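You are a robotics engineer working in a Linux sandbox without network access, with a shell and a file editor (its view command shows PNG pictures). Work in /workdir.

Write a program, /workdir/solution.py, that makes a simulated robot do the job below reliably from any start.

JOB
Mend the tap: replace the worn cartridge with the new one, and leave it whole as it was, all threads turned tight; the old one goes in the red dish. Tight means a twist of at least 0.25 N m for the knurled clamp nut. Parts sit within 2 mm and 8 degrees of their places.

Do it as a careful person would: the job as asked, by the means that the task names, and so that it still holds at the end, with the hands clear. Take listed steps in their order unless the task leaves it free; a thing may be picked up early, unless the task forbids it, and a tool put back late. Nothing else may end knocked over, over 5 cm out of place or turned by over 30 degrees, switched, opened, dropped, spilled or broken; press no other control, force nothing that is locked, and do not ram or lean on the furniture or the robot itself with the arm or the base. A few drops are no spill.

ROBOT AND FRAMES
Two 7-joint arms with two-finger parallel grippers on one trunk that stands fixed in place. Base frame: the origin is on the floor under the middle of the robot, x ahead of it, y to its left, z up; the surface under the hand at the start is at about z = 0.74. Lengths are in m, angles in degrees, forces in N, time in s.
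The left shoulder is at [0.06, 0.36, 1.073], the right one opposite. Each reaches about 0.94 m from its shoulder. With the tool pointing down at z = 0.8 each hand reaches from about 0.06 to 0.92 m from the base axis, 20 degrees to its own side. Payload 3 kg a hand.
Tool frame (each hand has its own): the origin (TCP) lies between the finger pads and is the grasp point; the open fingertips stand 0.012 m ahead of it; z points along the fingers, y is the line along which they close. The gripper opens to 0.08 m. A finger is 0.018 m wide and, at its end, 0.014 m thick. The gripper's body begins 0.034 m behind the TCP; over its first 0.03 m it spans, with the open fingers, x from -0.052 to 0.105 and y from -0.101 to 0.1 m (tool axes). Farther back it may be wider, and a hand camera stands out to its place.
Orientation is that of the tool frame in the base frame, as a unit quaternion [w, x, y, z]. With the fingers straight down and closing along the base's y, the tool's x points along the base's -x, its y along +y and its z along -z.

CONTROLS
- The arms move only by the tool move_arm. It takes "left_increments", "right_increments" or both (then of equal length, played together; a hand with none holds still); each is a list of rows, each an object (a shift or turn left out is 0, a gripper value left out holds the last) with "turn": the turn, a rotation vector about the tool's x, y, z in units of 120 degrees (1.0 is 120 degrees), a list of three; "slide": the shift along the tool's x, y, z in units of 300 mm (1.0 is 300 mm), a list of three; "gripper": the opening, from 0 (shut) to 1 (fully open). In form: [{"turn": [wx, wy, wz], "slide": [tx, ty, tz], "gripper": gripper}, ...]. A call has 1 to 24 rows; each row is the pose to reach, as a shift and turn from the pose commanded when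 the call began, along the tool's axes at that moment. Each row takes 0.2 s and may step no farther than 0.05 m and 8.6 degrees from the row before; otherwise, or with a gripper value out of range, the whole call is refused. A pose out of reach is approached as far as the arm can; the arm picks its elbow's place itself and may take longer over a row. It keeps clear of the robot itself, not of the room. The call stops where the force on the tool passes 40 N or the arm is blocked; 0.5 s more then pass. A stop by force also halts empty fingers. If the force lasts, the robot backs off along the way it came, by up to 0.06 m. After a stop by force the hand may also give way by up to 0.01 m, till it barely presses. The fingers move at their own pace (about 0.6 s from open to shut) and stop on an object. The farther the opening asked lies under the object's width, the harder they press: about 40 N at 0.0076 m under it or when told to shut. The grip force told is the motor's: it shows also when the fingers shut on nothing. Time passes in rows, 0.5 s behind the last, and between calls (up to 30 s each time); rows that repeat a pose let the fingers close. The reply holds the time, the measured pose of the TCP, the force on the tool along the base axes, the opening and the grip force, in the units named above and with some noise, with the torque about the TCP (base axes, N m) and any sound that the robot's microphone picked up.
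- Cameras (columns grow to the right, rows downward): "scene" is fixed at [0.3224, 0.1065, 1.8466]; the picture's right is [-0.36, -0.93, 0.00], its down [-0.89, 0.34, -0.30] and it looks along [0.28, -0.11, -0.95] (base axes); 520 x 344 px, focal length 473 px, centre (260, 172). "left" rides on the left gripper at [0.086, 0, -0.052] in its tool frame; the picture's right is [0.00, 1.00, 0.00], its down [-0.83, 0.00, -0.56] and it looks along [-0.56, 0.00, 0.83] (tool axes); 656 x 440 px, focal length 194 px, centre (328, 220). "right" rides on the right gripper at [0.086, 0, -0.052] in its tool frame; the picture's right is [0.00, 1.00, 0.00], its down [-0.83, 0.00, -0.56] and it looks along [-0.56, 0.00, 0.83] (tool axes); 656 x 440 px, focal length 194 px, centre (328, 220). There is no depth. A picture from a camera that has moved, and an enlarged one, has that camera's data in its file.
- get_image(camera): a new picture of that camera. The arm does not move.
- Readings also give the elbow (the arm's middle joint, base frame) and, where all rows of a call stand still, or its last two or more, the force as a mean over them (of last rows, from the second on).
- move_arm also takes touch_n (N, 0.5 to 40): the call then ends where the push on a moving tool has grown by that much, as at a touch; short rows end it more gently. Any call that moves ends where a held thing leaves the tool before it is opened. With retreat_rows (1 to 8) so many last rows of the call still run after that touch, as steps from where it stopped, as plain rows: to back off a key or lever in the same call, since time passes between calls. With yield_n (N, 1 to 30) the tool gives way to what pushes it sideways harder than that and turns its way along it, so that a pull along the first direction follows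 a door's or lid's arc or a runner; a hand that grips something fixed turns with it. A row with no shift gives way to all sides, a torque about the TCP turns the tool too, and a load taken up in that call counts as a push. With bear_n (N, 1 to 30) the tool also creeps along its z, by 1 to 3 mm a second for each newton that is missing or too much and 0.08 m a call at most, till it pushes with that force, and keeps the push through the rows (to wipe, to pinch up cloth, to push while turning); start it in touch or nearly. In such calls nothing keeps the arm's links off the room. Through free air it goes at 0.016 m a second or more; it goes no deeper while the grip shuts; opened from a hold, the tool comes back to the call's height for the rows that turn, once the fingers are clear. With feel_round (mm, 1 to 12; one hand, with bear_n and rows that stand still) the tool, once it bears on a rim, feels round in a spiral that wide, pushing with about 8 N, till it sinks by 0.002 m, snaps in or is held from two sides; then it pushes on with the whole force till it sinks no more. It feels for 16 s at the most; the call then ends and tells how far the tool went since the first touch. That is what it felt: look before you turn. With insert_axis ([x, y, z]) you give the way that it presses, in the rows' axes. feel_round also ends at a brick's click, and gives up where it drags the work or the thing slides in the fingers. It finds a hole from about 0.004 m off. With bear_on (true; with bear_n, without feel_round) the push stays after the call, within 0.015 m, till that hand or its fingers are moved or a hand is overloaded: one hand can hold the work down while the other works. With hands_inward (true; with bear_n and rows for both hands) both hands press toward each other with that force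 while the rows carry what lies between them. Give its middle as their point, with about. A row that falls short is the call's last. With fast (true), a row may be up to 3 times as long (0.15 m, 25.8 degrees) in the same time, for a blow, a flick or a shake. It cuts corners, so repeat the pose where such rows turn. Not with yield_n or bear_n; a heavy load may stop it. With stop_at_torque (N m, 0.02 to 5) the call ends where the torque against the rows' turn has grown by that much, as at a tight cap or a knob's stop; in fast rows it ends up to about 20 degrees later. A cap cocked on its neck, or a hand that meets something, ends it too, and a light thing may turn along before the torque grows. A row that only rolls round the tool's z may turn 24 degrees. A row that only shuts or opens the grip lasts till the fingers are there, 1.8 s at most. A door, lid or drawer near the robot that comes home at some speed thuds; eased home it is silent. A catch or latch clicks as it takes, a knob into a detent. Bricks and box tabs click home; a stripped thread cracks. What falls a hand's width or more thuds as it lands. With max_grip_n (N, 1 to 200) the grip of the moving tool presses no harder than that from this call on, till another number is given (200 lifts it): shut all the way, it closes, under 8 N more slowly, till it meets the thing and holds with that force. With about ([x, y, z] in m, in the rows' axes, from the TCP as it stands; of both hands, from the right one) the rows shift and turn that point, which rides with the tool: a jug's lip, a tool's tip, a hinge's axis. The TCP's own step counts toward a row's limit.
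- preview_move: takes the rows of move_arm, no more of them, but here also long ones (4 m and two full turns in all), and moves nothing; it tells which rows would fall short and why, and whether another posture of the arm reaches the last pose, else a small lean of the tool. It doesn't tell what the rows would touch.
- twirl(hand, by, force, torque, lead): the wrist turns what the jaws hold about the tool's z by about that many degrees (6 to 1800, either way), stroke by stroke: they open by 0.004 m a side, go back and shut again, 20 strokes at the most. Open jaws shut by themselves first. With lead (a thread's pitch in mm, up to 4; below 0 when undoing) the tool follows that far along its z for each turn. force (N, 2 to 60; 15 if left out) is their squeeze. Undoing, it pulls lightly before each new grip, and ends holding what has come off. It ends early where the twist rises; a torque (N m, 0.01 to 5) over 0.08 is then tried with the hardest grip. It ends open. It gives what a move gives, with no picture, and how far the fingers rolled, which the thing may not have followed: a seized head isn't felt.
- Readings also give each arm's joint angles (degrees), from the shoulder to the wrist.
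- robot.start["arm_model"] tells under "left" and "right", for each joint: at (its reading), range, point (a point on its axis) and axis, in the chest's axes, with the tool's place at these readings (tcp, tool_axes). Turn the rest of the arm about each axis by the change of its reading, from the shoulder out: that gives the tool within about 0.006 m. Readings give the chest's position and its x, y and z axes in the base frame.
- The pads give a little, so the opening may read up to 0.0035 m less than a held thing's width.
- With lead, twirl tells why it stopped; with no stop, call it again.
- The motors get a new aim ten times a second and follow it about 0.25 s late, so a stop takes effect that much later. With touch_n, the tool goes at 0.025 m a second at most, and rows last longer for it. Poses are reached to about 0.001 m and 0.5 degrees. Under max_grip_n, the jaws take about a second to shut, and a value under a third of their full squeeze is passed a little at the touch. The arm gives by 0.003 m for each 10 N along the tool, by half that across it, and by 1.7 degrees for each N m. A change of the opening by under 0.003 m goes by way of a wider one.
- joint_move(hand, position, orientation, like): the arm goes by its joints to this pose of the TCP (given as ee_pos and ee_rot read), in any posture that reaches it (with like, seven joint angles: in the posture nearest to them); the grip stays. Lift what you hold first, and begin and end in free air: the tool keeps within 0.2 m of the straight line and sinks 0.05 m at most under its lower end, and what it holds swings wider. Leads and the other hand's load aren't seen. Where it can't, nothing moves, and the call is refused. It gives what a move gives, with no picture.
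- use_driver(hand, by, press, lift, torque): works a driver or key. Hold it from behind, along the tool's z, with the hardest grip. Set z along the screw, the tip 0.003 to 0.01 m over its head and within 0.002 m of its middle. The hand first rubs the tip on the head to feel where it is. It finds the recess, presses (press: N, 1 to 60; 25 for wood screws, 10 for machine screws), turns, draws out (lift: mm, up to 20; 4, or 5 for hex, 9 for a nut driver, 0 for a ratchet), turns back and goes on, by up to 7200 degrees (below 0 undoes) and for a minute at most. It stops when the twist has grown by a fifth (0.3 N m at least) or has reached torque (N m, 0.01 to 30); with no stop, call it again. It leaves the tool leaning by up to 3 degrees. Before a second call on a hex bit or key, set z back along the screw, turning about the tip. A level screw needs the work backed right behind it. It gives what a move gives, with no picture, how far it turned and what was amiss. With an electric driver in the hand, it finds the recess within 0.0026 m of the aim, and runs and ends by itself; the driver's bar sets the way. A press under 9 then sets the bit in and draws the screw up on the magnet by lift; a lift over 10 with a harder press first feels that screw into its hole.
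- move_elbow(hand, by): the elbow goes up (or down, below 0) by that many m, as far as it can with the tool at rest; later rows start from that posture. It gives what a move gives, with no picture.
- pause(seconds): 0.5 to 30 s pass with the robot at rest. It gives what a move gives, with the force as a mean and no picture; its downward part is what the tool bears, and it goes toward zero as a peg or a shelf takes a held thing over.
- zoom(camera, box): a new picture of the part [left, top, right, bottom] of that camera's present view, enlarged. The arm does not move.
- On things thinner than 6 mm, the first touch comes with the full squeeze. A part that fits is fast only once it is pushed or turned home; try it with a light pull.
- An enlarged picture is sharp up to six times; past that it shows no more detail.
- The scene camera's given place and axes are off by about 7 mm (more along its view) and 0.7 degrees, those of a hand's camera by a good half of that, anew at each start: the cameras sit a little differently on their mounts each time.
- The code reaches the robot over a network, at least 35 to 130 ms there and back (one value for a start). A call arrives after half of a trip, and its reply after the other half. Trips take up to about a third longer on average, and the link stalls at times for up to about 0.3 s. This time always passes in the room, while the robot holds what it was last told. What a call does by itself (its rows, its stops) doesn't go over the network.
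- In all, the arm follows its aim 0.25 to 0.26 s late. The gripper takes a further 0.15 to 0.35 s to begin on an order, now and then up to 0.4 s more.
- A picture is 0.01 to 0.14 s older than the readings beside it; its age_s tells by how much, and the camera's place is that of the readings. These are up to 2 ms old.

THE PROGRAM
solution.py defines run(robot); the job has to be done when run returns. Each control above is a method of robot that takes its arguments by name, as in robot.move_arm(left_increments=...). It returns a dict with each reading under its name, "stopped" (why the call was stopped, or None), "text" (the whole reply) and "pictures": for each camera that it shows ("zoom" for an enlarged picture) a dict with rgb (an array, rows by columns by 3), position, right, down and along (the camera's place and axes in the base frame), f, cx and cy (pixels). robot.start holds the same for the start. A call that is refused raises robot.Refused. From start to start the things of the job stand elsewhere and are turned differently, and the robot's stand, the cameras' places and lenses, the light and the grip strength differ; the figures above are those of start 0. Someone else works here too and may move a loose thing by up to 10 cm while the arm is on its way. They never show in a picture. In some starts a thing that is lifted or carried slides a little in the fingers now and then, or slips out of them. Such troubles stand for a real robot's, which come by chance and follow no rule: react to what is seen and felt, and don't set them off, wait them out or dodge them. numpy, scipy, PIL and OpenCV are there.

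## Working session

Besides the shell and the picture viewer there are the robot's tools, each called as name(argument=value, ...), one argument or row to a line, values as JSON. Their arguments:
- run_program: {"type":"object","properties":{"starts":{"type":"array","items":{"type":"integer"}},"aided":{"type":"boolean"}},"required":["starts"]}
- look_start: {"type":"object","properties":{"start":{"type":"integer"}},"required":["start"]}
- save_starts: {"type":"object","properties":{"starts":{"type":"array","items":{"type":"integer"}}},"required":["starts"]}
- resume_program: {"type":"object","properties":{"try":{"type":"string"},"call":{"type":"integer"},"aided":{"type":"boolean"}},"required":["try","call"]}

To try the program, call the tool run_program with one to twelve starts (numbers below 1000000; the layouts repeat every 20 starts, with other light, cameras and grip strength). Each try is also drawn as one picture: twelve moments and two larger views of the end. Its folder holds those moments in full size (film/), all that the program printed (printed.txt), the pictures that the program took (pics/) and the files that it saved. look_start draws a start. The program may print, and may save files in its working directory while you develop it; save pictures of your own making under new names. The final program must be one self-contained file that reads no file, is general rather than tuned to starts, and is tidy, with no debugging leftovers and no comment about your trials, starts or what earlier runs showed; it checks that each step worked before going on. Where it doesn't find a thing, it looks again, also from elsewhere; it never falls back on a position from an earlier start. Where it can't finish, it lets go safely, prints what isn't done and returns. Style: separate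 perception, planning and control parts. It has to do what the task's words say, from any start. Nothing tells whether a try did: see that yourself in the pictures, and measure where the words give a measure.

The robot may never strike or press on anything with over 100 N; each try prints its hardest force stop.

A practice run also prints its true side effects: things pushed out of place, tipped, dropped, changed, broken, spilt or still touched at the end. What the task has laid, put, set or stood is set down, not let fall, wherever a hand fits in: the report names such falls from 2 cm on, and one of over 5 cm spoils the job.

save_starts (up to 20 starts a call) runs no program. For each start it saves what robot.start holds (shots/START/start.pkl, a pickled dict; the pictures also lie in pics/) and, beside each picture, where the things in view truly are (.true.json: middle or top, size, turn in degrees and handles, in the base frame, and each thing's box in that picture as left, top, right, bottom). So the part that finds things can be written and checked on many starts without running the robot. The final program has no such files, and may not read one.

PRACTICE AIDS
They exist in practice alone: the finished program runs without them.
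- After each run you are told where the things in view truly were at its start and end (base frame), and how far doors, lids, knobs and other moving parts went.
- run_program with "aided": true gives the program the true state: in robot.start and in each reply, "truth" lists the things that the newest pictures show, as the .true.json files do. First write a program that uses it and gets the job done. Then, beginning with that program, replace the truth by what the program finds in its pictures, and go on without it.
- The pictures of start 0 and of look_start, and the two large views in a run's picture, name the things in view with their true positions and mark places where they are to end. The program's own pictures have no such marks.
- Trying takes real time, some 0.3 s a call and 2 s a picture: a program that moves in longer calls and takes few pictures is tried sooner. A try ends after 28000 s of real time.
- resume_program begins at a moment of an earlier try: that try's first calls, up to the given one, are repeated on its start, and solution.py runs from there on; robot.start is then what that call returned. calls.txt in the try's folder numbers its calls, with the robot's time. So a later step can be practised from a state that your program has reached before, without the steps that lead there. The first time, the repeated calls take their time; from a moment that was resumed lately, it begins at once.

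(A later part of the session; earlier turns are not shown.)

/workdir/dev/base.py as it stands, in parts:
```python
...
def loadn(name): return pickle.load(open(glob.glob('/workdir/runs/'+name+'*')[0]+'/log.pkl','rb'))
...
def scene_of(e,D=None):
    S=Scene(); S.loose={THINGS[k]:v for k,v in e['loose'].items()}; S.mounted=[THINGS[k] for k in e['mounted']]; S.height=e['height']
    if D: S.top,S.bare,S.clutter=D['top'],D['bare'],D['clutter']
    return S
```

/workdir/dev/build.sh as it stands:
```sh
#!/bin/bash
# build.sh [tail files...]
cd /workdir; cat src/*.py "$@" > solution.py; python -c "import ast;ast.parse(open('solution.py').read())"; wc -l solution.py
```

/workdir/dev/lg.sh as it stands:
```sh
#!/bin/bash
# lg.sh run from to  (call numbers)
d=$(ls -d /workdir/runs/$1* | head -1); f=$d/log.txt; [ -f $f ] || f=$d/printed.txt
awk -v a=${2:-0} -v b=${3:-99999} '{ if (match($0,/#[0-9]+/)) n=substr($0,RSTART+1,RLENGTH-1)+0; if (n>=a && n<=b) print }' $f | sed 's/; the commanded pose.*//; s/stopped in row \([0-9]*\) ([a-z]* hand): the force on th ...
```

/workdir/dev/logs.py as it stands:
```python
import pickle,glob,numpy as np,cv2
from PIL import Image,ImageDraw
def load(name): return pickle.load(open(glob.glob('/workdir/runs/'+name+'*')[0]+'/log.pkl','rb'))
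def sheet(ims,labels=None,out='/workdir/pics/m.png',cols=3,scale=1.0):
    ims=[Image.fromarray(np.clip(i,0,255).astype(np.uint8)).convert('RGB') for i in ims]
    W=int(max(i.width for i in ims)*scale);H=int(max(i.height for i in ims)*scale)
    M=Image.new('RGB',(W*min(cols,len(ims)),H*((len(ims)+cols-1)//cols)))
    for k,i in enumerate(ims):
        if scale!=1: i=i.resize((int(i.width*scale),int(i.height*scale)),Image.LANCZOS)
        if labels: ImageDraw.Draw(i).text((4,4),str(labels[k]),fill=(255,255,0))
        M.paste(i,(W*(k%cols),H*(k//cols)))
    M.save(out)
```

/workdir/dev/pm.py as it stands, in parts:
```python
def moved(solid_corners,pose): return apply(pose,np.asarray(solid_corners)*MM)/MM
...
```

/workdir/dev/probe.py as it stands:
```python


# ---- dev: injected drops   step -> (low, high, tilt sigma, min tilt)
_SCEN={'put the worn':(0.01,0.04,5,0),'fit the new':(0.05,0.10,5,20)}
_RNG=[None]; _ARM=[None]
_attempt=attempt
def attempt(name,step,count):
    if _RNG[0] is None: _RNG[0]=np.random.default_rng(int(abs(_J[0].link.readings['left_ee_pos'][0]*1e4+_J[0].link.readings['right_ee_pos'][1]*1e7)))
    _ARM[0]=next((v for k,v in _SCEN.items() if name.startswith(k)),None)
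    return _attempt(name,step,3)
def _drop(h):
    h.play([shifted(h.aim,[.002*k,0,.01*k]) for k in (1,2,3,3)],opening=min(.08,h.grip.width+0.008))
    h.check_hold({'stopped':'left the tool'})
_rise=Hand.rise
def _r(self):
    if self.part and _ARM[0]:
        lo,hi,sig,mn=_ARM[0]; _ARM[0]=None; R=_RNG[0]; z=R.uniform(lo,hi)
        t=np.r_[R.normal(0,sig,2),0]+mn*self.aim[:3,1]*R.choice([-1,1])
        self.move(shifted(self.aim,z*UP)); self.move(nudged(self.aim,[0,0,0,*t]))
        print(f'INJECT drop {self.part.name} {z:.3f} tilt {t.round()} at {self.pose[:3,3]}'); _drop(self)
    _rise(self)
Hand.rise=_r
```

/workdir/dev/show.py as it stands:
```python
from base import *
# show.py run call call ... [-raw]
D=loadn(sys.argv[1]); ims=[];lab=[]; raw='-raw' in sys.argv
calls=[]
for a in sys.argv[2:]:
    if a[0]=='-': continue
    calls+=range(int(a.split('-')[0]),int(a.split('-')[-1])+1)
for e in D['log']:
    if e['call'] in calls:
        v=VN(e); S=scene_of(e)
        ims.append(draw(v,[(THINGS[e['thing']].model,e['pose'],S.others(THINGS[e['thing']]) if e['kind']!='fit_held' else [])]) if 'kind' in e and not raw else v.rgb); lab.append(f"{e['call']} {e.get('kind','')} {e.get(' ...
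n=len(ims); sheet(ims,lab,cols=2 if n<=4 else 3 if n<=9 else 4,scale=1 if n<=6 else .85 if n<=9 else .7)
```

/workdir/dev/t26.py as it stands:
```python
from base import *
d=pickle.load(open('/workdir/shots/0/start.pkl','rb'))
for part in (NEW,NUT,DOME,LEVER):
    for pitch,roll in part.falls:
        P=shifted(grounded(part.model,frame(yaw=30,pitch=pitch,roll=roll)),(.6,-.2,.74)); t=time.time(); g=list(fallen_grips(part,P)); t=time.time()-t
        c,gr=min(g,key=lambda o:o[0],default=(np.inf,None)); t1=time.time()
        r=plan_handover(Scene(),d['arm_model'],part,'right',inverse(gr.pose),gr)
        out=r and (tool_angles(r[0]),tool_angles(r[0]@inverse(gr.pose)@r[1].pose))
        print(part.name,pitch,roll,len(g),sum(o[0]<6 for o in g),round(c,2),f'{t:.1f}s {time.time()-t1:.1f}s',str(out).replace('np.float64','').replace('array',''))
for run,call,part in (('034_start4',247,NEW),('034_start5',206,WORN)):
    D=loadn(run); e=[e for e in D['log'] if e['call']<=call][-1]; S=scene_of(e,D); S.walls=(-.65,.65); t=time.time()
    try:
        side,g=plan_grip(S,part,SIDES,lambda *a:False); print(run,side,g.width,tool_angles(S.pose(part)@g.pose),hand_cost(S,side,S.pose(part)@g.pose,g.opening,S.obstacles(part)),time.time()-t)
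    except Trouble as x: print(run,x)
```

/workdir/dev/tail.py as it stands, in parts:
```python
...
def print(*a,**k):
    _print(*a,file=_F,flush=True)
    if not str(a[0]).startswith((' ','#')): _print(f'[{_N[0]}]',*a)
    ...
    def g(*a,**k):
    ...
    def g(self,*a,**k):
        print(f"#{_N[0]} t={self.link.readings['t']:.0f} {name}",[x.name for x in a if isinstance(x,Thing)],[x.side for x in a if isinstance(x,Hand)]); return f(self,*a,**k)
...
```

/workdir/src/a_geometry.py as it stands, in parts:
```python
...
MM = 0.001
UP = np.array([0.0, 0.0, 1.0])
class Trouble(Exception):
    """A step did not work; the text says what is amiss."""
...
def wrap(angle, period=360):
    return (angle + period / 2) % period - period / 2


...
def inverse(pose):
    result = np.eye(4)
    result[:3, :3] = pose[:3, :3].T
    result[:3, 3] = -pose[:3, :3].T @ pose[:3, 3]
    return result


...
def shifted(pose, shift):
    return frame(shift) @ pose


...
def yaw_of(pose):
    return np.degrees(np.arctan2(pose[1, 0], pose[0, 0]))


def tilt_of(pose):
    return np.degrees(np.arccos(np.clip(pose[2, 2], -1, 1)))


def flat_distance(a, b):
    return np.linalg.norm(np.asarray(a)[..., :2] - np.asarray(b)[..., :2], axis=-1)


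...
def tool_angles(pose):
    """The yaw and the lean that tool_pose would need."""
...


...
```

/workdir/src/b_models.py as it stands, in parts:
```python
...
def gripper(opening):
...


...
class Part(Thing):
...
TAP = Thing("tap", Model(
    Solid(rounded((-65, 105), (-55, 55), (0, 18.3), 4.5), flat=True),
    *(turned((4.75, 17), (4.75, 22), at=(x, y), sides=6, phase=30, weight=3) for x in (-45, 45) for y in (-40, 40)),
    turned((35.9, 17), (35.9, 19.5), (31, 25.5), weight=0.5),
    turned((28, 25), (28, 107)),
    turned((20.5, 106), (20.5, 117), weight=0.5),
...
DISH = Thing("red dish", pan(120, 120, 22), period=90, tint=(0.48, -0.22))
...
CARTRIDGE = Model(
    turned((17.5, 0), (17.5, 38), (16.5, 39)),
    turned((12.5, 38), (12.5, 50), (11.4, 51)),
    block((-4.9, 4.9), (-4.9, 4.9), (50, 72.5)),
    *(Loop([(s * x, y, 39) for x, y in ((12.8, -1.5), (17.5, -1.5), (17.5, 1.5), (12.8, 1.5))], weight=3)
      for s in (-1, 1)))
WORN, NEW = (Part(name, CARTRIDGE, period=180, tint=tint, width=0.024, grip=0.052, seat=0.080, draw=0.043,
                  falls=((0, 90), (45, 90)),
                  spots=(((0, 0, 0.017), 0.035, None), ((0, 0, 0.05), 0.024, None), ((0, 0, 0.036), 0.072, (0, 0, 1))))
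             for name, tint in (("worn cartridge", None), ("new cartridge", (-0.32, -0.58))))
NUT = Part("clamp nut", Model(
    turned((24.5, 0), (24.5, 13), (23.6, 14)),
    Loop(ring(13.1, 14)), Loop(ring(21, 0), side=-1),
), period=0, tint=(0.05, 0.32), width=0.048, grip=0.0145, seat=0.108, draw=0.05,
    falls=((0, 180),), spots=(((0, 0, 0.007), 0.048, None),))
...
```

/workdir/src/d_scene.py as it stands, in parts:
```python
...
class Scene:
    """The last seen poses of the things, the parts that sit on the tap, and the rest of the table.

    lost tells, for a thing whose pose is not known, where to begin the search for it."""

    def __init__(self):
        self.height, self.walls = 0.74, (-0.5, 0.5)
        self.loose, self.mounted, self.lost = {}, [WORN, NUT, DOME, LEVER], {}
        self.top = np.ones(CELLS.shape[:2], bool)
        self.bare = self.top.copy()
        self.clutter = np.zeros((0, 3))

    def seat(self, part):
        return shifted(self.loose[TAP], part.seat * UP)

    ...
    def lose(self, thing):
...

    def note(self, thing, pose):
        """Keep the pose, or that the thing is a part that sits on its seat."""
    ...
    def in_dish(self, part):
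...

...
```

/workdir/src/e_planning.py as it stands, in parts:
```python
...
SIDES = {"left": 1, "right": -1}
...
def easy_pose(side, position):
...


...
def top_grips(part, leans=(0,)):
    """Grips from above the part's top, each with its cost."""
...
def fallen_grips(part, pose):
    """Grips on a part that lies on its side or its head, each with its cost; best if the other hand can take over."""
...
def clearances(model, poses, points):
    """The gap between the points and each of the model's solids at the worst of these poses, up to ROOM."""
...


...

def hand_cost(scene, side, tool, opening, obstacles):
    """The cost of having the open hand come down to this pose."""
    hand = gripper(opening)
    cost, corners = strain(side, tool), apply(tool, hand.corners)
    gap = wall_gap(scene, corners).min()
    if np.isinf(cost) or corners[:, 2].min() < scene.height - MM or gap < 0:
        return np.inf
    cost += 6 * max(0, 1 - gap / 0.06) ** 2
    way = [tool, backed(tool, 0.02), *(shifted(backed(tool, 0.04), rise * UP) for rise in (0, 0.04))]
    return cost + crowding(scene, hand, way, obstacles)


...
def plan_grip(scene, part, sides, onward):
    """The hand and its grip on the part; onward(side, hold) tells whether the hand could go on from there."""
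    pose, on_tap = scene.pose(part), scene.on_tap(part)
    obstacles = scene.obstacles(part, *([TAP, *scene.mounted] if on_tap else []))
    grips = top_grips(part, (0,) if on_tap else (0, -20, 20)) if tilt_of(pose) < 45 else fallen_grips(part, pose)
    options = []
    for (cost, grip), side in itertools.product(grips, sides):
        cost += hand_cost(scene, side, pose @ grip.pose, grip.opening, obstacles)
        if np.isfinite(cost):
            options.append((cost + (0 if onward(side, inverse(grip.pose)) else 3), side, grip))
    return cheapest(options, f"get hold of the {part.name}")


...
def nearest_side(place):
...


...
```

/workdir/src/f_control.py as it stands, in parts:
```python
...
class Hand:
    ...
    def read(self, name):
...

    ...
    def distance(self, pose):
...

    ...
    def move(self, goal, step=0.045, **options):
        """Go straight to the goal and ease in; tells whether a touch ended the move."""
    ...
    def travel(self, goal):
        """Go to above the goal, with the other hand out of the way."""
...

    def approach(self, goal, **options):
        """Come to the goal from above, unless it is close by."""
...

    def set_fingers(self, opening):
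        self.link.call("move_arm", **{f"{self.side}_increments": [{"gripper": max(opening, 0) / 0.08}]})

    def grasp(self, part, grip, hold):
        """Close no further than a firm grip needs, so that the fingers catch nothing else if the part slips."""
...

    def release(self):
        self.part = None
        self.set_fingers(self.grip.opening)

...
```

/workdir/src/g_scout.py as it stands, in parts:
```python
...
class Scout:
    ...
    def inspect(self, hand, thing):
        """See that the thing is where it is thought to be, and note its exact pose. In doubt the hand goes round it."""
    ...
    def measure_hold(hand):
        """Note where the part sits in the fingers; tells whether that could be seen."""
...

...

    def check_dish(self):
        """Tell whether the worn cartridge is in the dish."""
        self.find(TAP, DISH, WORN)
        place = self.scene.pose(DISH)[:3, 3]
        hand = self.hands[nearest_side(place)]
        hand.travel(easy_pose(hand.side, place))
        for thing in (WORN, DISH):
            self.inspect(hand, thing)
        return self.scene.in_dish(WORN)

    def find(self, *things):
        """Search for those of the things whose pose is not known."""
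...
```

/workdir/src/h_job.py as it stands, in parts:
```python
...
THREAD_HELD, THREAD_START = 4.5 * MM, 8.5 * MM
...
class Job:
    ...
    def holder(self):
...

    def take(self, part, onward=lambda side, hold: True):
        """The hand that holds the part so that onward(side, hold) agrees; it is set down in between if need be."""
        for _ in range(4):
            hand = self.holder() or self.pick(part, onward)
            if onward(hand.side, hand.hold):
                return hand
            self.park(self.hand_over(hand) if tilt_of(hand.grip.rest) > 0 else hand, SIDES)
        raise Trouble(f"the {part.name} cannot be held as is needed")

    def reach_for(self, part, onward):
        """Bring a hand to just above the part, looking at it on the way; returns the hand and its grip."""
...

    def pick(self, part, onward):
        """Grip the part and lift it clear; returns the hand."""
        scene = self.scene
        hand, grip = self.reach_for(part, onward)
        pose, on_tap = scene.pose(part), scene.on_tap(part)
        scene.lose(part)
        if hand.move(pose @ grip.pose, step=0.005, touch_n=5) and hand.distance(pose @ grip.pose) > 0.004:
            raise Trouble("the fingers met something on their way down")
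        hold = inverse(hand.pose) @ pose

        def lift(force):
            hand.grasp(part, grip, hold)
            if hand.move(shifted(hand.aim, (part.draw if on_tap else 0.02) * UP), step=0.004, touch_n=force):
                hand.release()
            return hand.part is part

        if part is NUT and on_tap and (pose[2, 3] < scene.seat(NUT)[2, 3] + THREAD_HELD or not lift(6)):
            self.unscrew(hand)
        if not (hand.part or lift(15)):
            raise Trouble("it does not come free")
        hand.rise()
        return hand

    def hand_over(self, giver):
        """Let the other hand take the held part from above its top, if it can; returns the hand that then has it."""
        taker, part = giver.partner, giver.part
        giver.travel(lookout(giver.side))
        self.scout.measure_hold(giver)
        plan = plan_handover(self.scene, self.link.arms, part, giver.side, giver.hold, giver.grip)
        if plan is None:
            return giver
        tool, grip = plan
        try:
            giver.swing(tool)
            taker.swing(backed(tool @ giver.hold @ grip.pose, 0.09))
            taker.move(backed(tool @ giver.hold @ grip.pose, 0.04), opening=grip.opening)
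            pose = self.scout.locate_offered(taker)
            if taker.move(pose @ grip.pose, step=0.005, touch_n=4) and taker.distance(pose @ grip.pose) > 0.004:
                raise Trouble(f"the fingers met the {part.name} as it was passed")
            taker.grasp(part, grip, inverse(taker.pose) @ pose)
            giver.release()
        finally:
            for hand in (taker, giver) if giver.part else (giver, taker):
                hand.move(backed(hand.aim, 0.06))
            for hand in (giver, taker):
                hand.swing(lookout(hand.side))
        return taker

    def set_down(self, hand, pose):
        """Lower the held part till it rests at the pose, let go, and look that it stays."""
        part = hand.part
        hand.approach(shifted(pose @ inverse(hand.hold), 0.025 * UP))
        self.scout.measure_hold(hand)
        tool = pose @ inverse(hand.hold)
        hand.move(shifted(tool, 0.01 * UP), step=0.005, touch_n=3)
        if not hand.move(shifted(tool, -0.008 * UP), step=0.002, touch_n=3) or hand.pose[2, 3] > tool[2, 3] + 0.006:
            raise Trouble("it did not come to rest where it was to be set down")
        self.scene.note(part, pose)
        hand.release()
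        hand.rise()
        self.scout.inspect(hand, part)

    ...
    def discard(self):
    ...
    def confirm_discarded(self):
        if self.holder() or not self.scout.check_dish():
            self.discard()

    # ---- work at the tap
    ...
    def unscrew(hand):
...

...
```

```bash
cd /workdir; dev/lg.sh 037_start7 50 130 | grep  "fit_again" | head -50; python dev/show.py 037_start7 193 195 200 210 213 204
```

```text
 #57 fit_again1 tap s=0.53 p=[0.5617 0.0117 0.7399] yaw=-62.3 err [-0.8 0.7 0.4] tyaw -62.0
 #70 fit_again1 lever s=0.46 p=[0.6808 0.1097 0.7399] yaw=-59.9 err [-0.1 0.2 -1.1] tyaw -60.0
 #72 fit_again1 tap s=0.48 p=[0.5618 0.0112 0.7399] yaw=-62.3 err [-0.6 0.3 0.4] tyaw -62.0
 #85 fit_again1 dome cover s=0.46 p=[0.4999 0.1899 0.7399] yaw=-59.4 err [-0.1 -0.1 0.9] tyaw -60.0
 #87 fit_again1 tap s=0.49 p=[0.5621 0.0115 0.7399] yaw=-62.3 err [-0.4 0.6 0.4] tyaw -62.0
 #104 fit_again1 clamp nut s=0.55 p=[0.5602 0.1408 0.7399] yaw=-61.4 err [ 0.2 -0.2 -0.1] tyaw -60.0
 #107 fit_again1 tap s=0.48 p=[0.5619 0.0115 0.7399] yaw=-62.4 err [-0.6 0.5 0.4] tyaw -62.0
 #126 fit_again1 tap s=0.46 p=[0.5631 0.011 0.7399] yaw=-62.3 err [0.7 0.1 0.4] tyaw -62.0
 #130 fit_again1 tap s=0.48 p=[0.5618 0.0116 0.7399] yaw=-62.3 err [-0.6 0.6 0.4] tyaw -62.0
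```

View /workdir/pics/m.png

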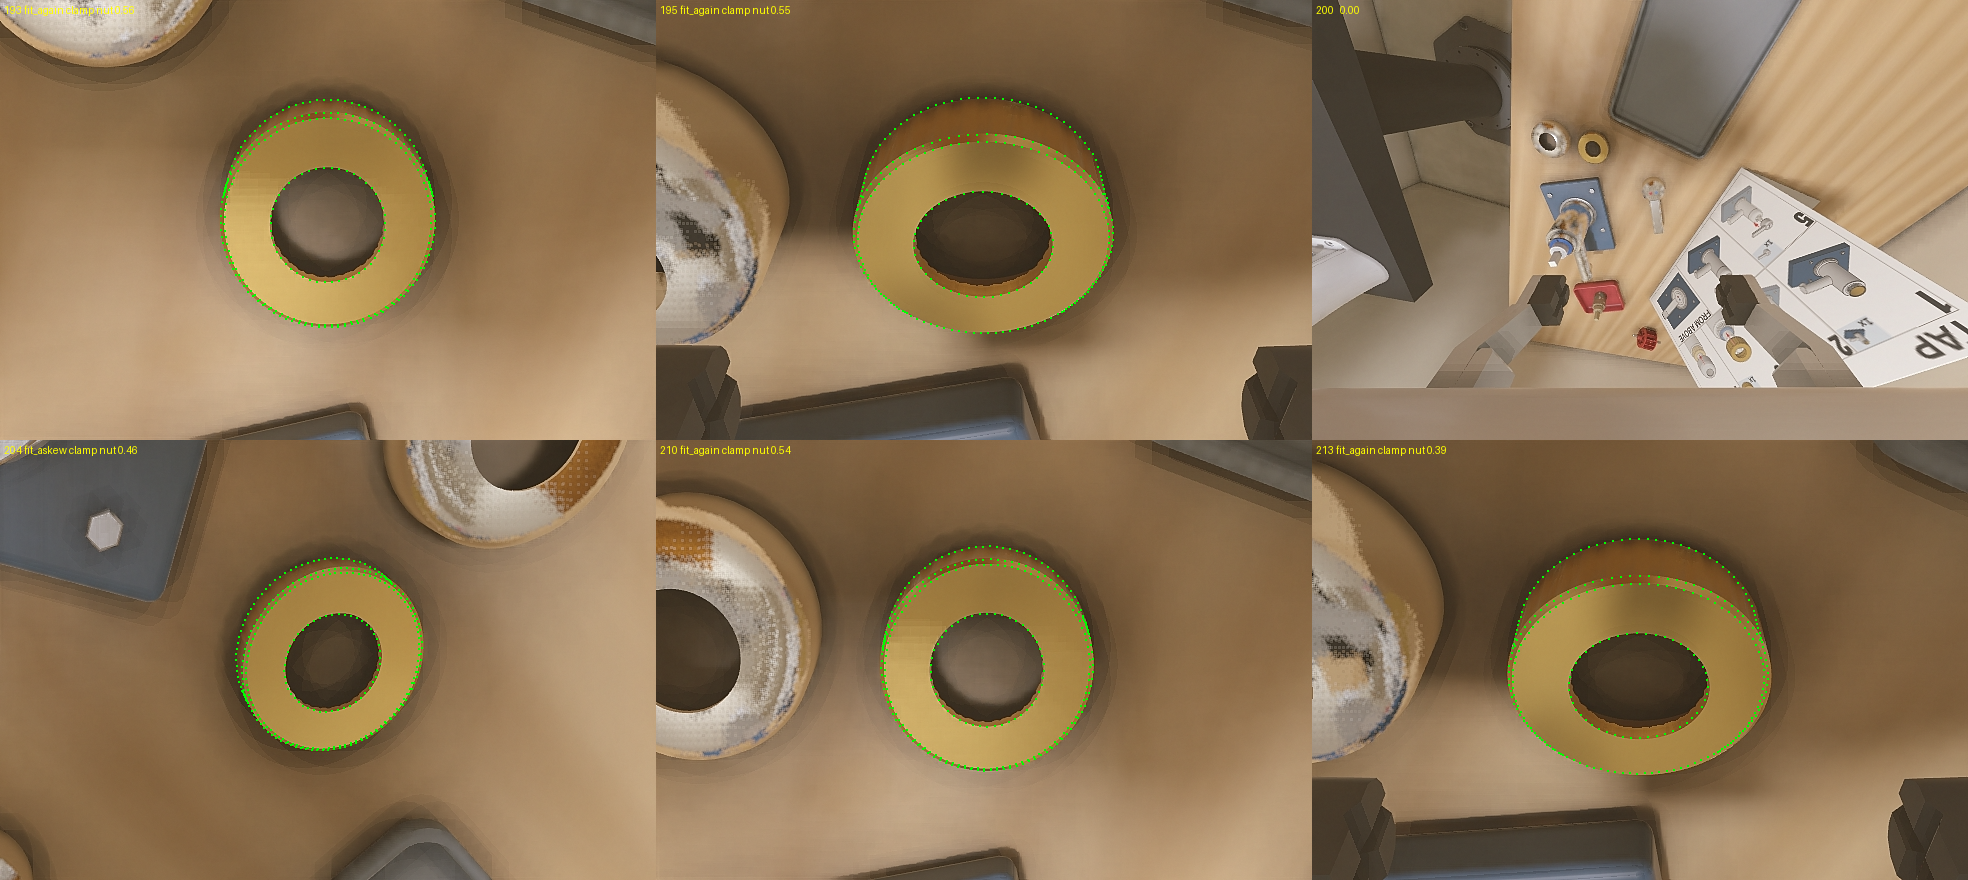

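```bash
cd /workdir; python - <<'EOF'
import sys; sys.path.insert(0,'dev')
from base import *
D=loadn('037_start7'); last=None
for e in D['log']:
    t=e['truth'].get('chrome dome cover')
    if t and (last is None or np.abs(np.array(t['centre'])-last).max()>0.003):
        last=np.array(t['centre']); print(e['call'],e['side'],e['tool'][:3,3],last,t['yaw'])
print([(p['call'],np.round(p['left_ee_pos'],2).tolist()) for p in D['path'] if 145<p['call']<196][::2])
ims=[]
for r in ('037_start10','037_start12'):
    D=loadn(r); L=[e for e in D['log'] if 'kind' not in e and e['call']<45 and e['side']=='right']
    print([(e['call'],round(e['f'])) for e in L])
EOF
```

```text
3 left [0.519 0.25  1.15 ] [0.562 0.012 0.859] -62.0
80 left [0.501 0.192 0.781] [0.501 0.192 0.779] -60.0
85 left [0.5   0.191 0.964] [0.5   0.19  0.752] -60.0
195 left [0.561 0.142 0.795] [0.493 0.13  0.752] -59.0
[(147, [0.5, 0.35, 1.3]), (149, [0.51, 0.36, 0.97]), (153, [0.51, 0.36, 0.83]), (155, [0.51, 0.36, 0.79]), (157, [0.51, 0.36, 0.88]), (159, [0.52, 0.36, 0.91]), (161, [0.52, 0.36, 0.96]), (165, [0.56, 0.39, 1.03]), (169, [0.54, 0.28, 1.03]), (172, [0.5, 0.34, 0.97]), (175, [0.5, 0.34, 0.83]), (178, [0.5, 0.34, 0.79]), (180, [0.5, 0.34, 0.81]), (182, [0.56, 0.01, 0.96]), (186, [0.56, 0.01, 0.92]), (189, [0.56, 0.01, 0.87]), (192, [0.56, 0.14, 0.96])]
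[(6, 194), (7, 194), (10, 554), (13, 666), (16, 542), (18, 631), (20, 670), (22, 194), (23, 214), (44, 194)]
[(6, 194), (7, 194), (16, 568), (18, 654), (20, 541), (23, 615), (25, 664), (27, 194), (28, 302)]
```

```bash
cd /workdir; python - <<'EOF'
import sys; sys.path.insert(0,'dev')
from base import *
ims=[]
for r,c in (('037_start10',23),('037_start12',28)):
    D=loadn(r); ims+=[cv2.imdecode(e['jpg'],1)[::-1,::-1] for e in D['log'] if e['call']==c]
sheet(ims,cols=2,scale=1.5)
EOF
```

```text
(no output)
```

View /workdir/pics/m.png

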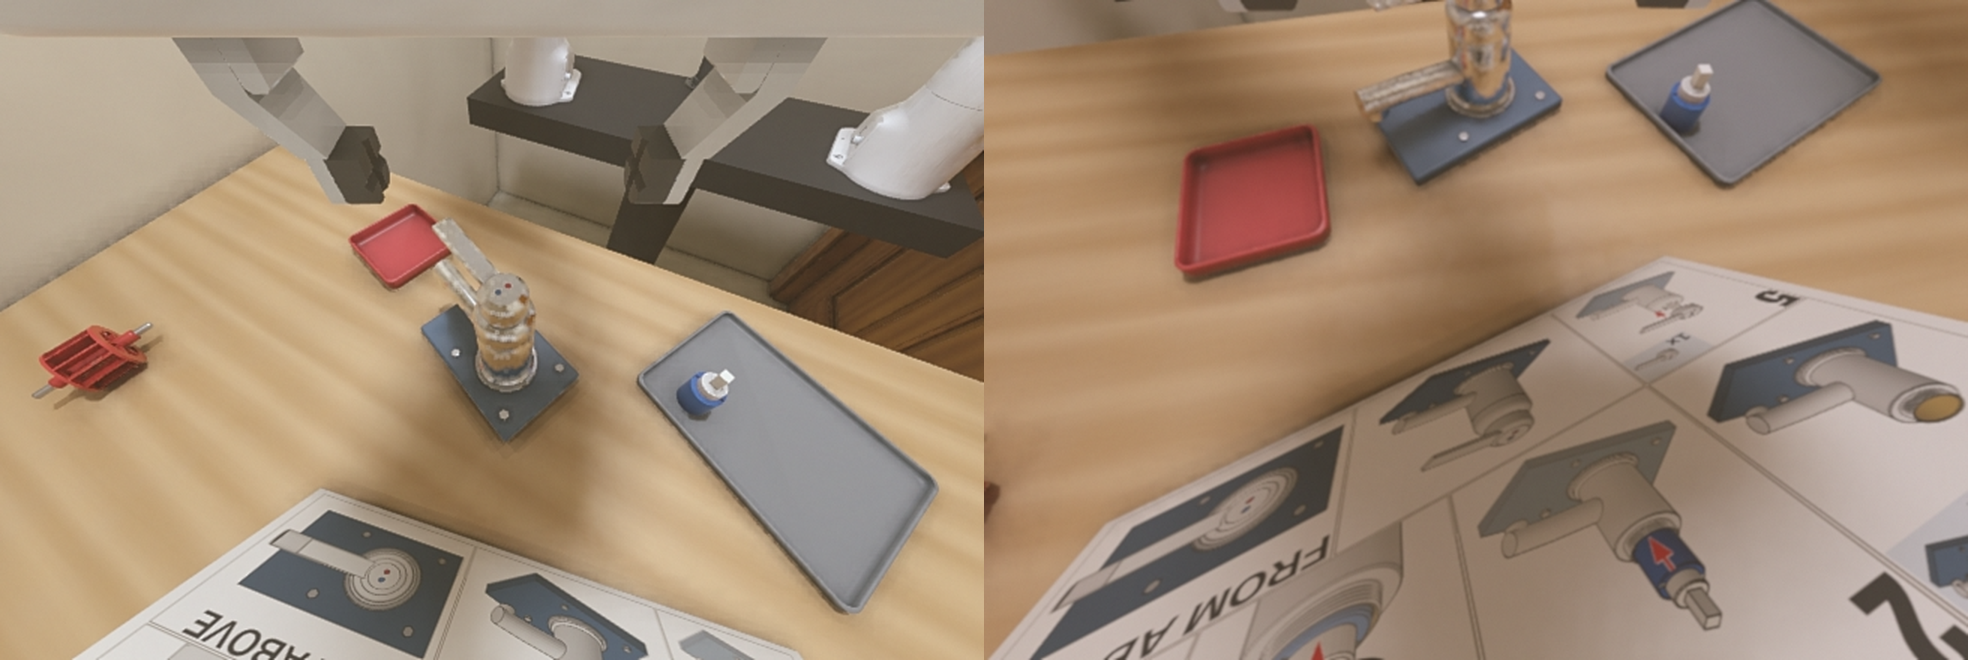

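```bash
cd /workdir; python dev/show.py 037_start7 164-176 183 190 107 -raw; python - <<'EOF'
import sys; sys.path.insert(0,'dev')
from base import *
print([e['call'] for e in loadn('037_start10')['log'] if 110<e['call']<123])
EOF
```

```text
[114, 116, 120, 121]
```

View /workdir/pics/m.png

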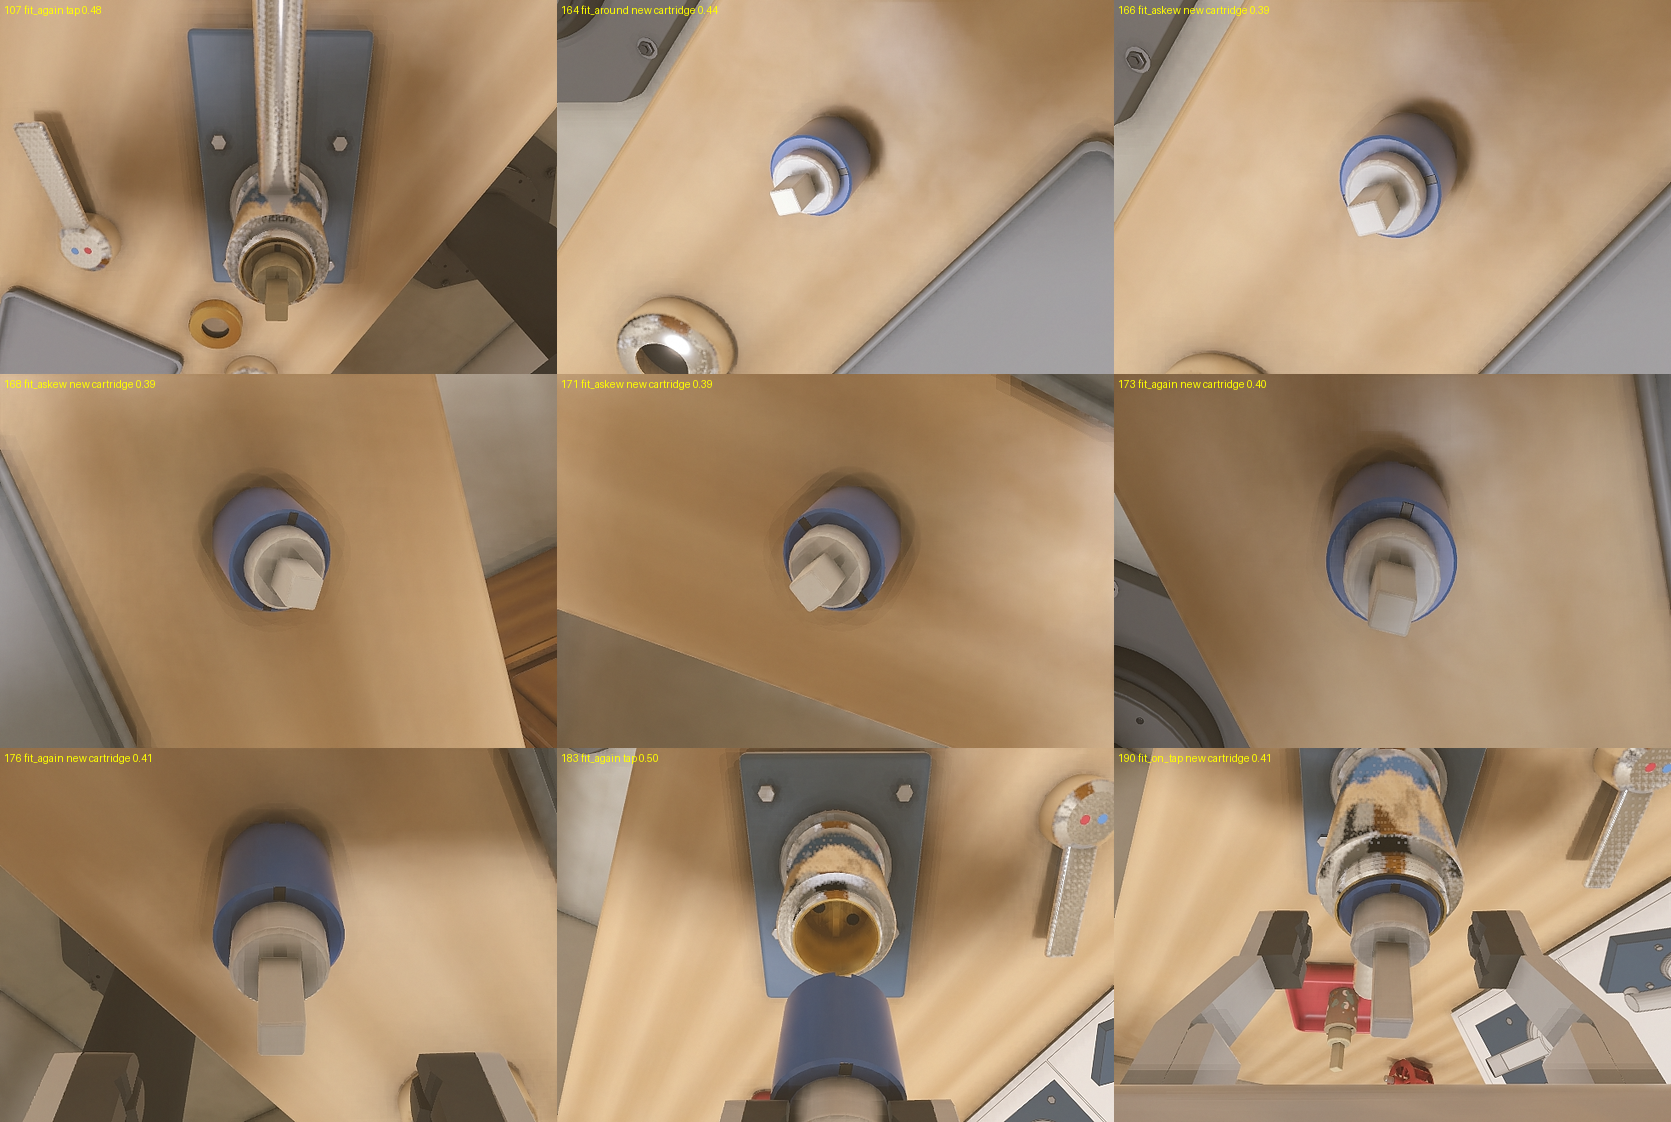

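```bash
cd /workdir; python - <<'EOF'
def sub(f,a,b):
    s=open(f).read(); assert s.count(a)==1,(f,a,s.count(a)); open(f,'w').write(s.replace(a,b))
sub('src/d_scene.py','''    lost tells, for a thing whose pose is not known, where to begin the search for it."""
''','''    lost tells, for a thing whose pose is not known, where to begin the search for it.
    snags lists the poses at which a hand has failed to take or to set down a part."""
''')
sub('src/d_scene.py','''        self.clutter = np.zeros((0, 3))
''','''        self.clutter, self.snags = np.zeros((0, 3)), []
''')
sub('src/e_planning.py','''    cost += 6 * max(0, 1 - gap / 0.06) ** 2
''','''    cost += 6 * max(0, 1 - gap / 0.06) ** 2 + 4 * sum(is_alike(tool, snag) for snag in scene.snags)
''')
sub('src/e_planning.py','''def hand_cost(scene,''','''def is_alike(tool, other):
    """Whether the fingers are at much the same places in both poses."""
    apart = inverse(other) @ tool
    return np.linalg.norm(apart[:3, 3]) < 0.012 and tilt_of(apart) < 12 and abs(wrap(yaw_of(apart), 180)) < 25


def hand_cost(scene,''')
sub('src/e_planning.py','''    pose, on_tap = scene.pose(part), scene.on_tap(part)
    obstacles = scene.obstacles(part, *([TAP, *scene.mounted] if on_tap else []))
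    grips = top_grips(part, (0,) if on_tap else (0, -20, 20)) if tilt_of(pose) < 45 else fallen_grips(part, pose)
    options = []
    for (cost, grip), side in itertools.product(grips, sides):
        cost += hand_cost(scene, side, pose @ grip.pose, grip.opening, obstacles)
        if np.isfinite(cost):
''','''    pose, obstacles = scene.pose(part), scene.obstacles(part)
    if tilt_of(pose) > 45:
        grips = fallen_grips(part, pose)
    elif scene.on_tap(part):
        grips, obstacles = top_grips(part), scene.obstacles(part, TAP, *scene.mounted)
    else:
        grips = top_grips(part, leans=(0, -20, 20))
    options = []
    for (cost, grip), side in itertools.product(grips, sides):
        cost += hand_cost(scene, side, pose @ grip.pose, grip.opening, obstacles)
        if np.isfinite(cost) and clearances(gripper(grip.width), [pose @ grip.pose], obstacles).min() > 1.5 * MM:
''')
sub('src/g_scout.py','''    def check_dish(self):
        """Tell whether the worn cartridge is in the dish."""
        self.find(TAP, DISH, WORN)
        place = self.scene.pose(DISH)[:3, 3]
        hand = self.hands[nearest_side(place)]
        hand.travel(easy_pose(hand.side, place))
        for thing in (WORN, DISH):
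            self.inspect(hand, thing)
        return self.scene.in_dish(WORN)
''','''    def visit(self, thing):
        """Look at the thing from above, and search for it if it is not where it was."""
        self.find(thing)
        place = self.scene.pose(thing)[:3, 3]
        hand = self.hands[nearest_side(place)]
        hand.travel(easy_pose(hand.side, place))
        with contextlib.suppress(Trouble):
            self.inspect(hand, thing)
        self.find(thing)

    def review(self, place):
        """Look again at the things round a place, since any of them may have been moved."""
        for thing in [thing for thing, pose in self.scene.loose.items() if flat_distance(pose[:3, 3], place) < 0.25]:
            with contextlib.suppress(Trouble):
                self.visit(thing)
''')
sub('src/h_job.py','''        if self.holder() or not self.scout.check_dish():
            self.discard()
''','''        if not self.holder():
            for thing in (DISH, WORN):
                self.scout.visit(thing)
        if self.holder() or not self.scene.in_dish(WORN):
            self.discard()
''')
sub('src/h_job.py','''    def take(self, part,''','''    @contextlib.contextmanager
    def wary(self, tool):
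        """If what the hand does at this pose fails, shun the pose and look what stands round it."""
        try:
            yield
        except Trouble:
            self.scene.snags.append(tool)
            self.scout.review(tool[:3, 3])
            raise

    def take(self, part,''')
s=open('src/h_job.py').read()
a=s.index('    def pick(self'); b=s.index('    def hand_over(')
s=s[:a]+'''    def pick(self, part, onward):
        """Grip the part and lift it clear; returns the hand."""
        scene = self.scene
        hand, grip = self.reach_for(part, onward)
        pose, on_tap = scene.pose(part), scene.on_tap(part)
        scene.lose(part)
        with self.wary(pose @ grip.pose):
            hand.feel_to(pose @ grip.pose)
            hold, rise = inverse(hand.pose) @ pose, part.draw if on_tap else 0.02
            if part is NUT and on_tap:
                threaded = pose[2, 3] < scene.seat(NUT)[2, 3] + THREAD_HELD
                if threaded or not hand.lift(part, grip, hold, rise, force=6):
                    self.unscrew(hand)
            if not (hand.part or hand.lift(part, grip, hold, rise, force=15)):
                raise Trouble("it does not come free")
        hand.rise()
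        return hand

'''+s[b:]
open('src/h_job.py','w').write(s)
sub('src/h_job.py','''            if taker.move(pose @ grip.pose, step=0.005, touch_n=4) and taker.distance(pose @ grip.pose) > 0.004:
                raise Trouble(f"the fingers met the {part.name} as it was passed")
''','''            taker.feel_to(pose @ grip.pose)
''')
sub('src/h_job.py','''        hand.approach(shifted(pose @ inverse(hand.hold), 0.025 * UP))
        self.scout.measure_hold(hand)
        tool = pose @ inverse(hand.hold)
        hand.move(shifted(tool, 0.01 * UP), step=0.005, touch_n=3)
        if not hand.move(shifted(tool, -0.008 * UP), step=0.002, touch_n=3) or hand.pose[2, 3] > tool[2, 3] + 0.006:
            raise Trouble("it did not come to rest where it was to be set down")
''','''        hand.approach(shifted(pose @ inverse(hand.hold), 0.04 * UP))
        self.scout.measure_hold(hand)
        tool = pose @ inverse(hand.hold)
        with self.wary(tool):
            hand.feel_to(shifted(tool, 0.01 * UP))
            touched = hand.move(shifted(tool, -0.008 * UP), step=0.002, touch_n=3)
            if not touched or hand.pose[2, 3] > tool[2, 3] + 0.006:
                raise Trouble("it did not come to rest where it was to be set down")
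''')
sub('src/f_control.py','''    def set_fingers(self''','''    def feel_to(self, goal):
        """Go slowly to a goal that lies close to other things."""
        if self.move(goal, step=0.005, touch_n=4) and self.distance(goal) > 0.004:
            raise Trouble(f"the {self.side} hand met something on its way")

    def set_fingers(self''')
sub('src/f_control.py','''    def release(self):''','''    def lift(self, part, grip, hold, height, force):
        """Grasp the part and raise it; tells whether it came with less than this force, and lets go if not."""
        self.grasp(part, grip, hold)
        if self.move(shifted(self.aim, height * UP), step=0.004, touch_n=force):
            self.release()
        return self.part is part

    def release(self):''')
EOF
cat > dev/t29.py <<'EOF'
from base import *
for r,c in (('037_start12',152),('037_start10',139)):
    D=loadn(r); e=[e for e in D['log'] if e['call']==c][0]; S=scene_of(e,D); S.note(WORN,e['pose'])
    print(r,{t.name:p[:3,3] for t,p in S.loose.items()})
    for k in range(3):
        try:
            t0=time.time(); side,g=plan_grip(S,WORN,SIDES,lambda *a:True); T=e['pose']@g.pose; print(side,g.pose[:3,3],g.width,T[:3,3],tool_angles(T),round(time.time()-t0,1)); S.snags.append(T)
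        except Trouble as t: print(t); break
EOF
python dev/t29.py; python dev/show.py 037_start10 124 132-139
```

```text
037_start12 {'red dish': array([ 0.576, -0.221,  0.74 ]), 'tray': array([0.52 , 0.271, 0.74 ]), 'new cartridge': array([0.558, 0.183, 0.744]), 'lever': array([0.677, 0.322, 0.74 ]), 'dome cover': array([ 0.449, -0.321,  0.74 ]), 'clamp nut': array([ 0.549, -0.372,  0.74 ]), 'tap': array([ 0.498, -0.005,  0.74 ]), 'worn cartridge': array([0.507, 0.001, 0.861])}
left [0.   0.   0.05] 0.024 [ 0.471 -0.026  0.884] (np.float64(-141.56258199717828), array([-15.541,  19.582])) 1.0
left [0.   0.   0.05] 0.024 [ 0.471 -0.026  0.884] (np.float64(-141.56258199717828), array([-15.541,  19.582])) 0.9
left [0.   0.   0.05] 0.024 [ 0.471 -0.026  0.884] (np.float64(-141.56258199717828), array([-15.541,  19.582])) 0.9
037_start10 {'red dish': array([ 0.617, -0.317,  0.74 ]), 'tray': array([0.649, 0.194, 0.74 ]), 'new cartridge': array([0.654, 0.113, 0.744]), 'lever': array([ 0.6 , -0.47,  0.74]), 'dome cover': array([ 0.72 , -0.461,  0.74 ]), 'clamp nut': array([ 0.59, -0.01,  0.74]), 'tap': array([ 0.715, -0.09 ,  0.74 ]), 'worn cartridge': array([0.636, 0.01 , 0.757])}
no hand can get hold of the worn cartridge
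```

View /workdir/pics/m.png

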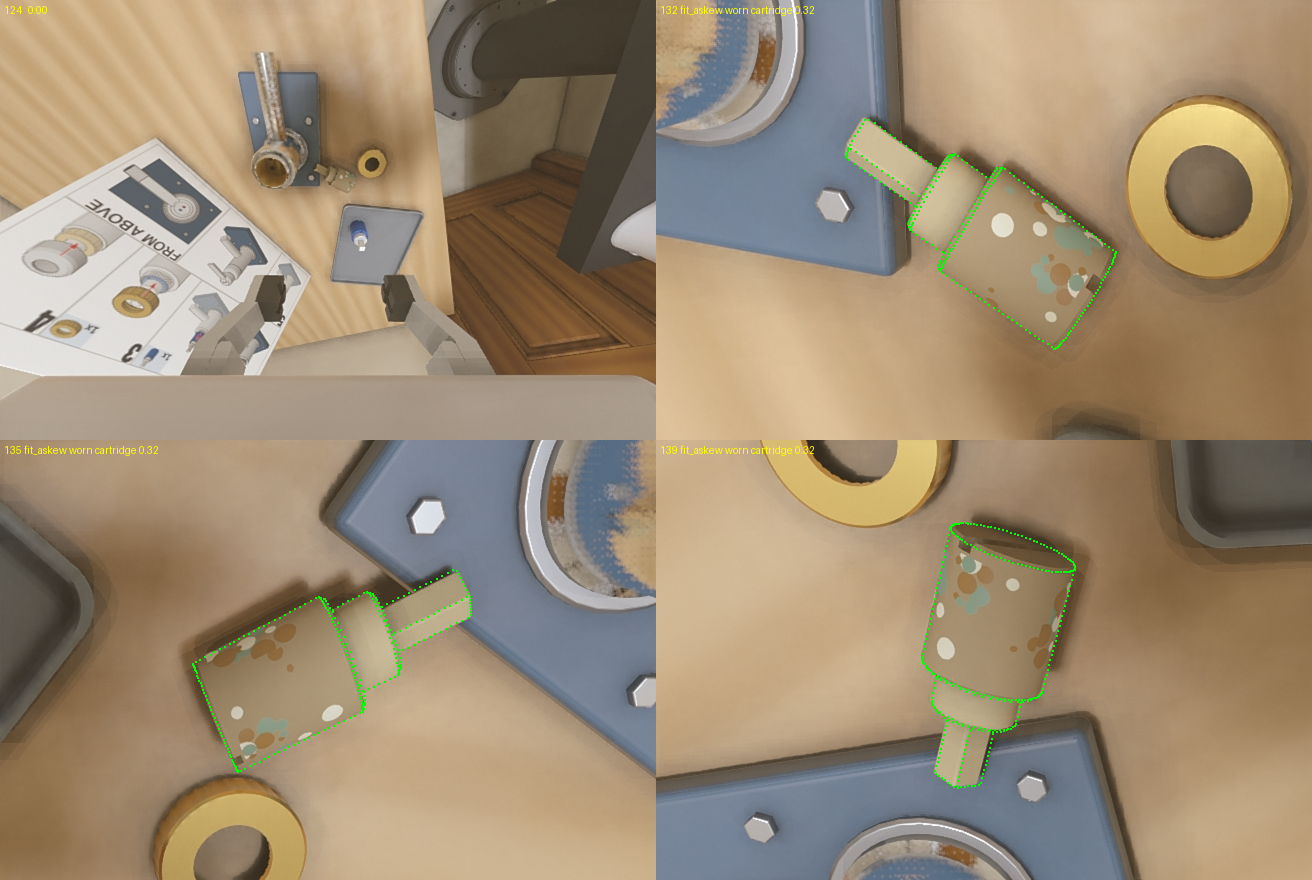

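```bash
cd /workdir; python - <<'EOF'
def sub(f,a,b):
    s=open(f).read(); assert s.count(a)==1,(f,a,s.count(a)); open(f,'w').write(s.replace(a,b))
s=open('src/b_models.py').read()
a=s.index('WORN, NEW = ('); b=s.index('NUT = Part')
s=s[:a]+'''NEW = Part("new cartridge", CARTRIDGE, period=180, tint=(-0.32, -0.58), width=0.024, grip=0.052, seat=0.080, draw=0.043,
           falls=((0, 90), (45, 90)),
           spots=(*(((0, 0, height), 0.035, None) for height in (0.009, 0.019, 0.03)),
                  ((0, 0, 0.05), 0.024, None), ((0, 0, 0.036), 0.072, (0, 0, 1))))
WORN = replace(NEW, name="worn cartridge", tint=None)
'''+s[b:]
open('src/b_models.py','w').write(s)
EOF
python dev/t29.py; python dev/t26.py 2>&1 | tail -30
```

```text
037_start12 {'red dish': array([ 0.576, -0.221,  0.74 ]), 'tray': array([0.52 , 0.271, 0.74 ]), 'new cartridge': array([0.558, 0.183, 0.744]), 'lever': array([0.677, 0.322, 0.74 ]), 'dome cover': array([ 0.449, -0.321,  0.74 ]), 'clamp nut': array([ 0.549, -0.372,  0.74 ]), 'tap': array([ 0.498, -0.005,  0.74 ]), 'worn cartridge': array([0.507, 0.001, 0.861])}
left [0.   0.   0.05] 0.024 [ 0.471 -0.026  0.884] (np.float64(-141.56258199717828), array([-15.541,  19.582])) 2.7
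right [-0.    0.    0.03] 0.035 [ 0.485 -0.015  0.875] (np.float64(38.43741800282171), array([-0.,  0.])) 2.6
left [0.   0.   0.05] 0.024 [ 0.471 -0.026  0.884] (np.float64(-141.56258199717828), array([-15.541,  19.582])) 2.6
037_start10 {'red dish': array([ 0.617, -0.317,  0.74 ]), 'tray': array([0.649, 0.194, 0.74 ]), 'new cartridge': array([0.654, 0.113, 0.744]), 'lever': array([ 0.6 , -0.47,  0.74]), 'dome cover': array([ 0.72 , -0.461,  0.74 ]), 'clamp nut': array([ 0.59, -0.01,  0.74]), 'tap': array([ 0.715, -0.09 ,  0.74 ]), 'worn cartridge': array([0.636, 0.01 , 0.757])}
left [0.   0.   0.03] 0.035 [ 0.655 -0.014  0.76 ] (np.float64(-51.43728563169691), array([-0., -0.])) 3.4
left [0.   0.   0.03] 0.035 [ 0.655 -0.014  0.76 ] (np.float64(-51.43728563169691), array([-0., -0.])) 3.3
left [0.   0.   0.03] 0.035 [ 0.655 -0.014  0.76 ] (np.float64(-51.43728563169691), array([-0., -0.])) 3.4
new cartridge 0 90 72 27 0.3 4.6s 0.2s (((89.99999999999999), ([45., -0.])), ((-90.00000000000003), ([-45.,   0.])))
new cartridge 45 90 72 27 0.15 4.9s 0.2s (((89.99999999999999), ([45., -0.])), ((-90.00000000000001), ([-45.,   0.])))
clamp nut 0 180 72 72 0.0 5.3s 0.2s (((119.99999999999999), ([90.,  0.])), ((-44.99999999999998), ([-90.,  -0.])))
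dome cover 0 180 72 72 0.0 5.1s 0.2s (((119.99999999999999), ([90.,  0.])), ((-59.99999999999996), ([-90.,  -0.])))
lever -3 180 50 50 0.52 2.2s 0.2s (((45.0), ([88.5, -0. ])), ((-119.95854164110855), ([-94.5  ,  -0.003])))
lever 7 90 13 3 1.08 0.6s 0.1s (((-2.7871808087296325e-15), ([43.328, -0.   ])), ((-158.93261192983283), ([-43.055,  -7.915])))
lever 7 -90 13 3 1.08 0.5s 0.1s (((180.0), ([43.328,  0.   ])), ((-21.067388070167176), ([-43.055,   7.915])))
034_start4 left 0.072 (np.float64(-91.22736512836396), array([-0.,  0.])) 4.419373765117369 5.605608224868774
Traceback (most recent call last):
  File "/workdir/dev/t26.py", line 11, in <module>
    D=loadn(run); e=[e for e in D['log'] if e['call']<=call][-1]; S=scene_of(e,D); S.walls=(-.65,.65); t=time.time()
  File "/workdir/dev/base.py", line 36, in loadn
    def loadn(name): return pickle.load(open(glob.glob('/workdir/runs/'+name+'*')[0]+'/log.pkl','rb'))
                                        ~~~~^^^^^^^^^^^^^^^^^^^^^^^^^^^^^^^^^^^^^^^^^^^^^^^^^^^^^^^^^
FileNotFoundError: [Errno 2] No such file or directory: '/workdir/runs/034_start5/log.pkl'
```

```bash
cd /workdir; sed -i "s/^_SCEN=.*/_SCEN={'put the worn':(0.02,0.04,5,0),'fit the new':(0.03,0.06,5,42)}/" dev/probe.py; dev/build.sh dev/tail.py dev/probe.py
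```

```text
1830 solution.py
```

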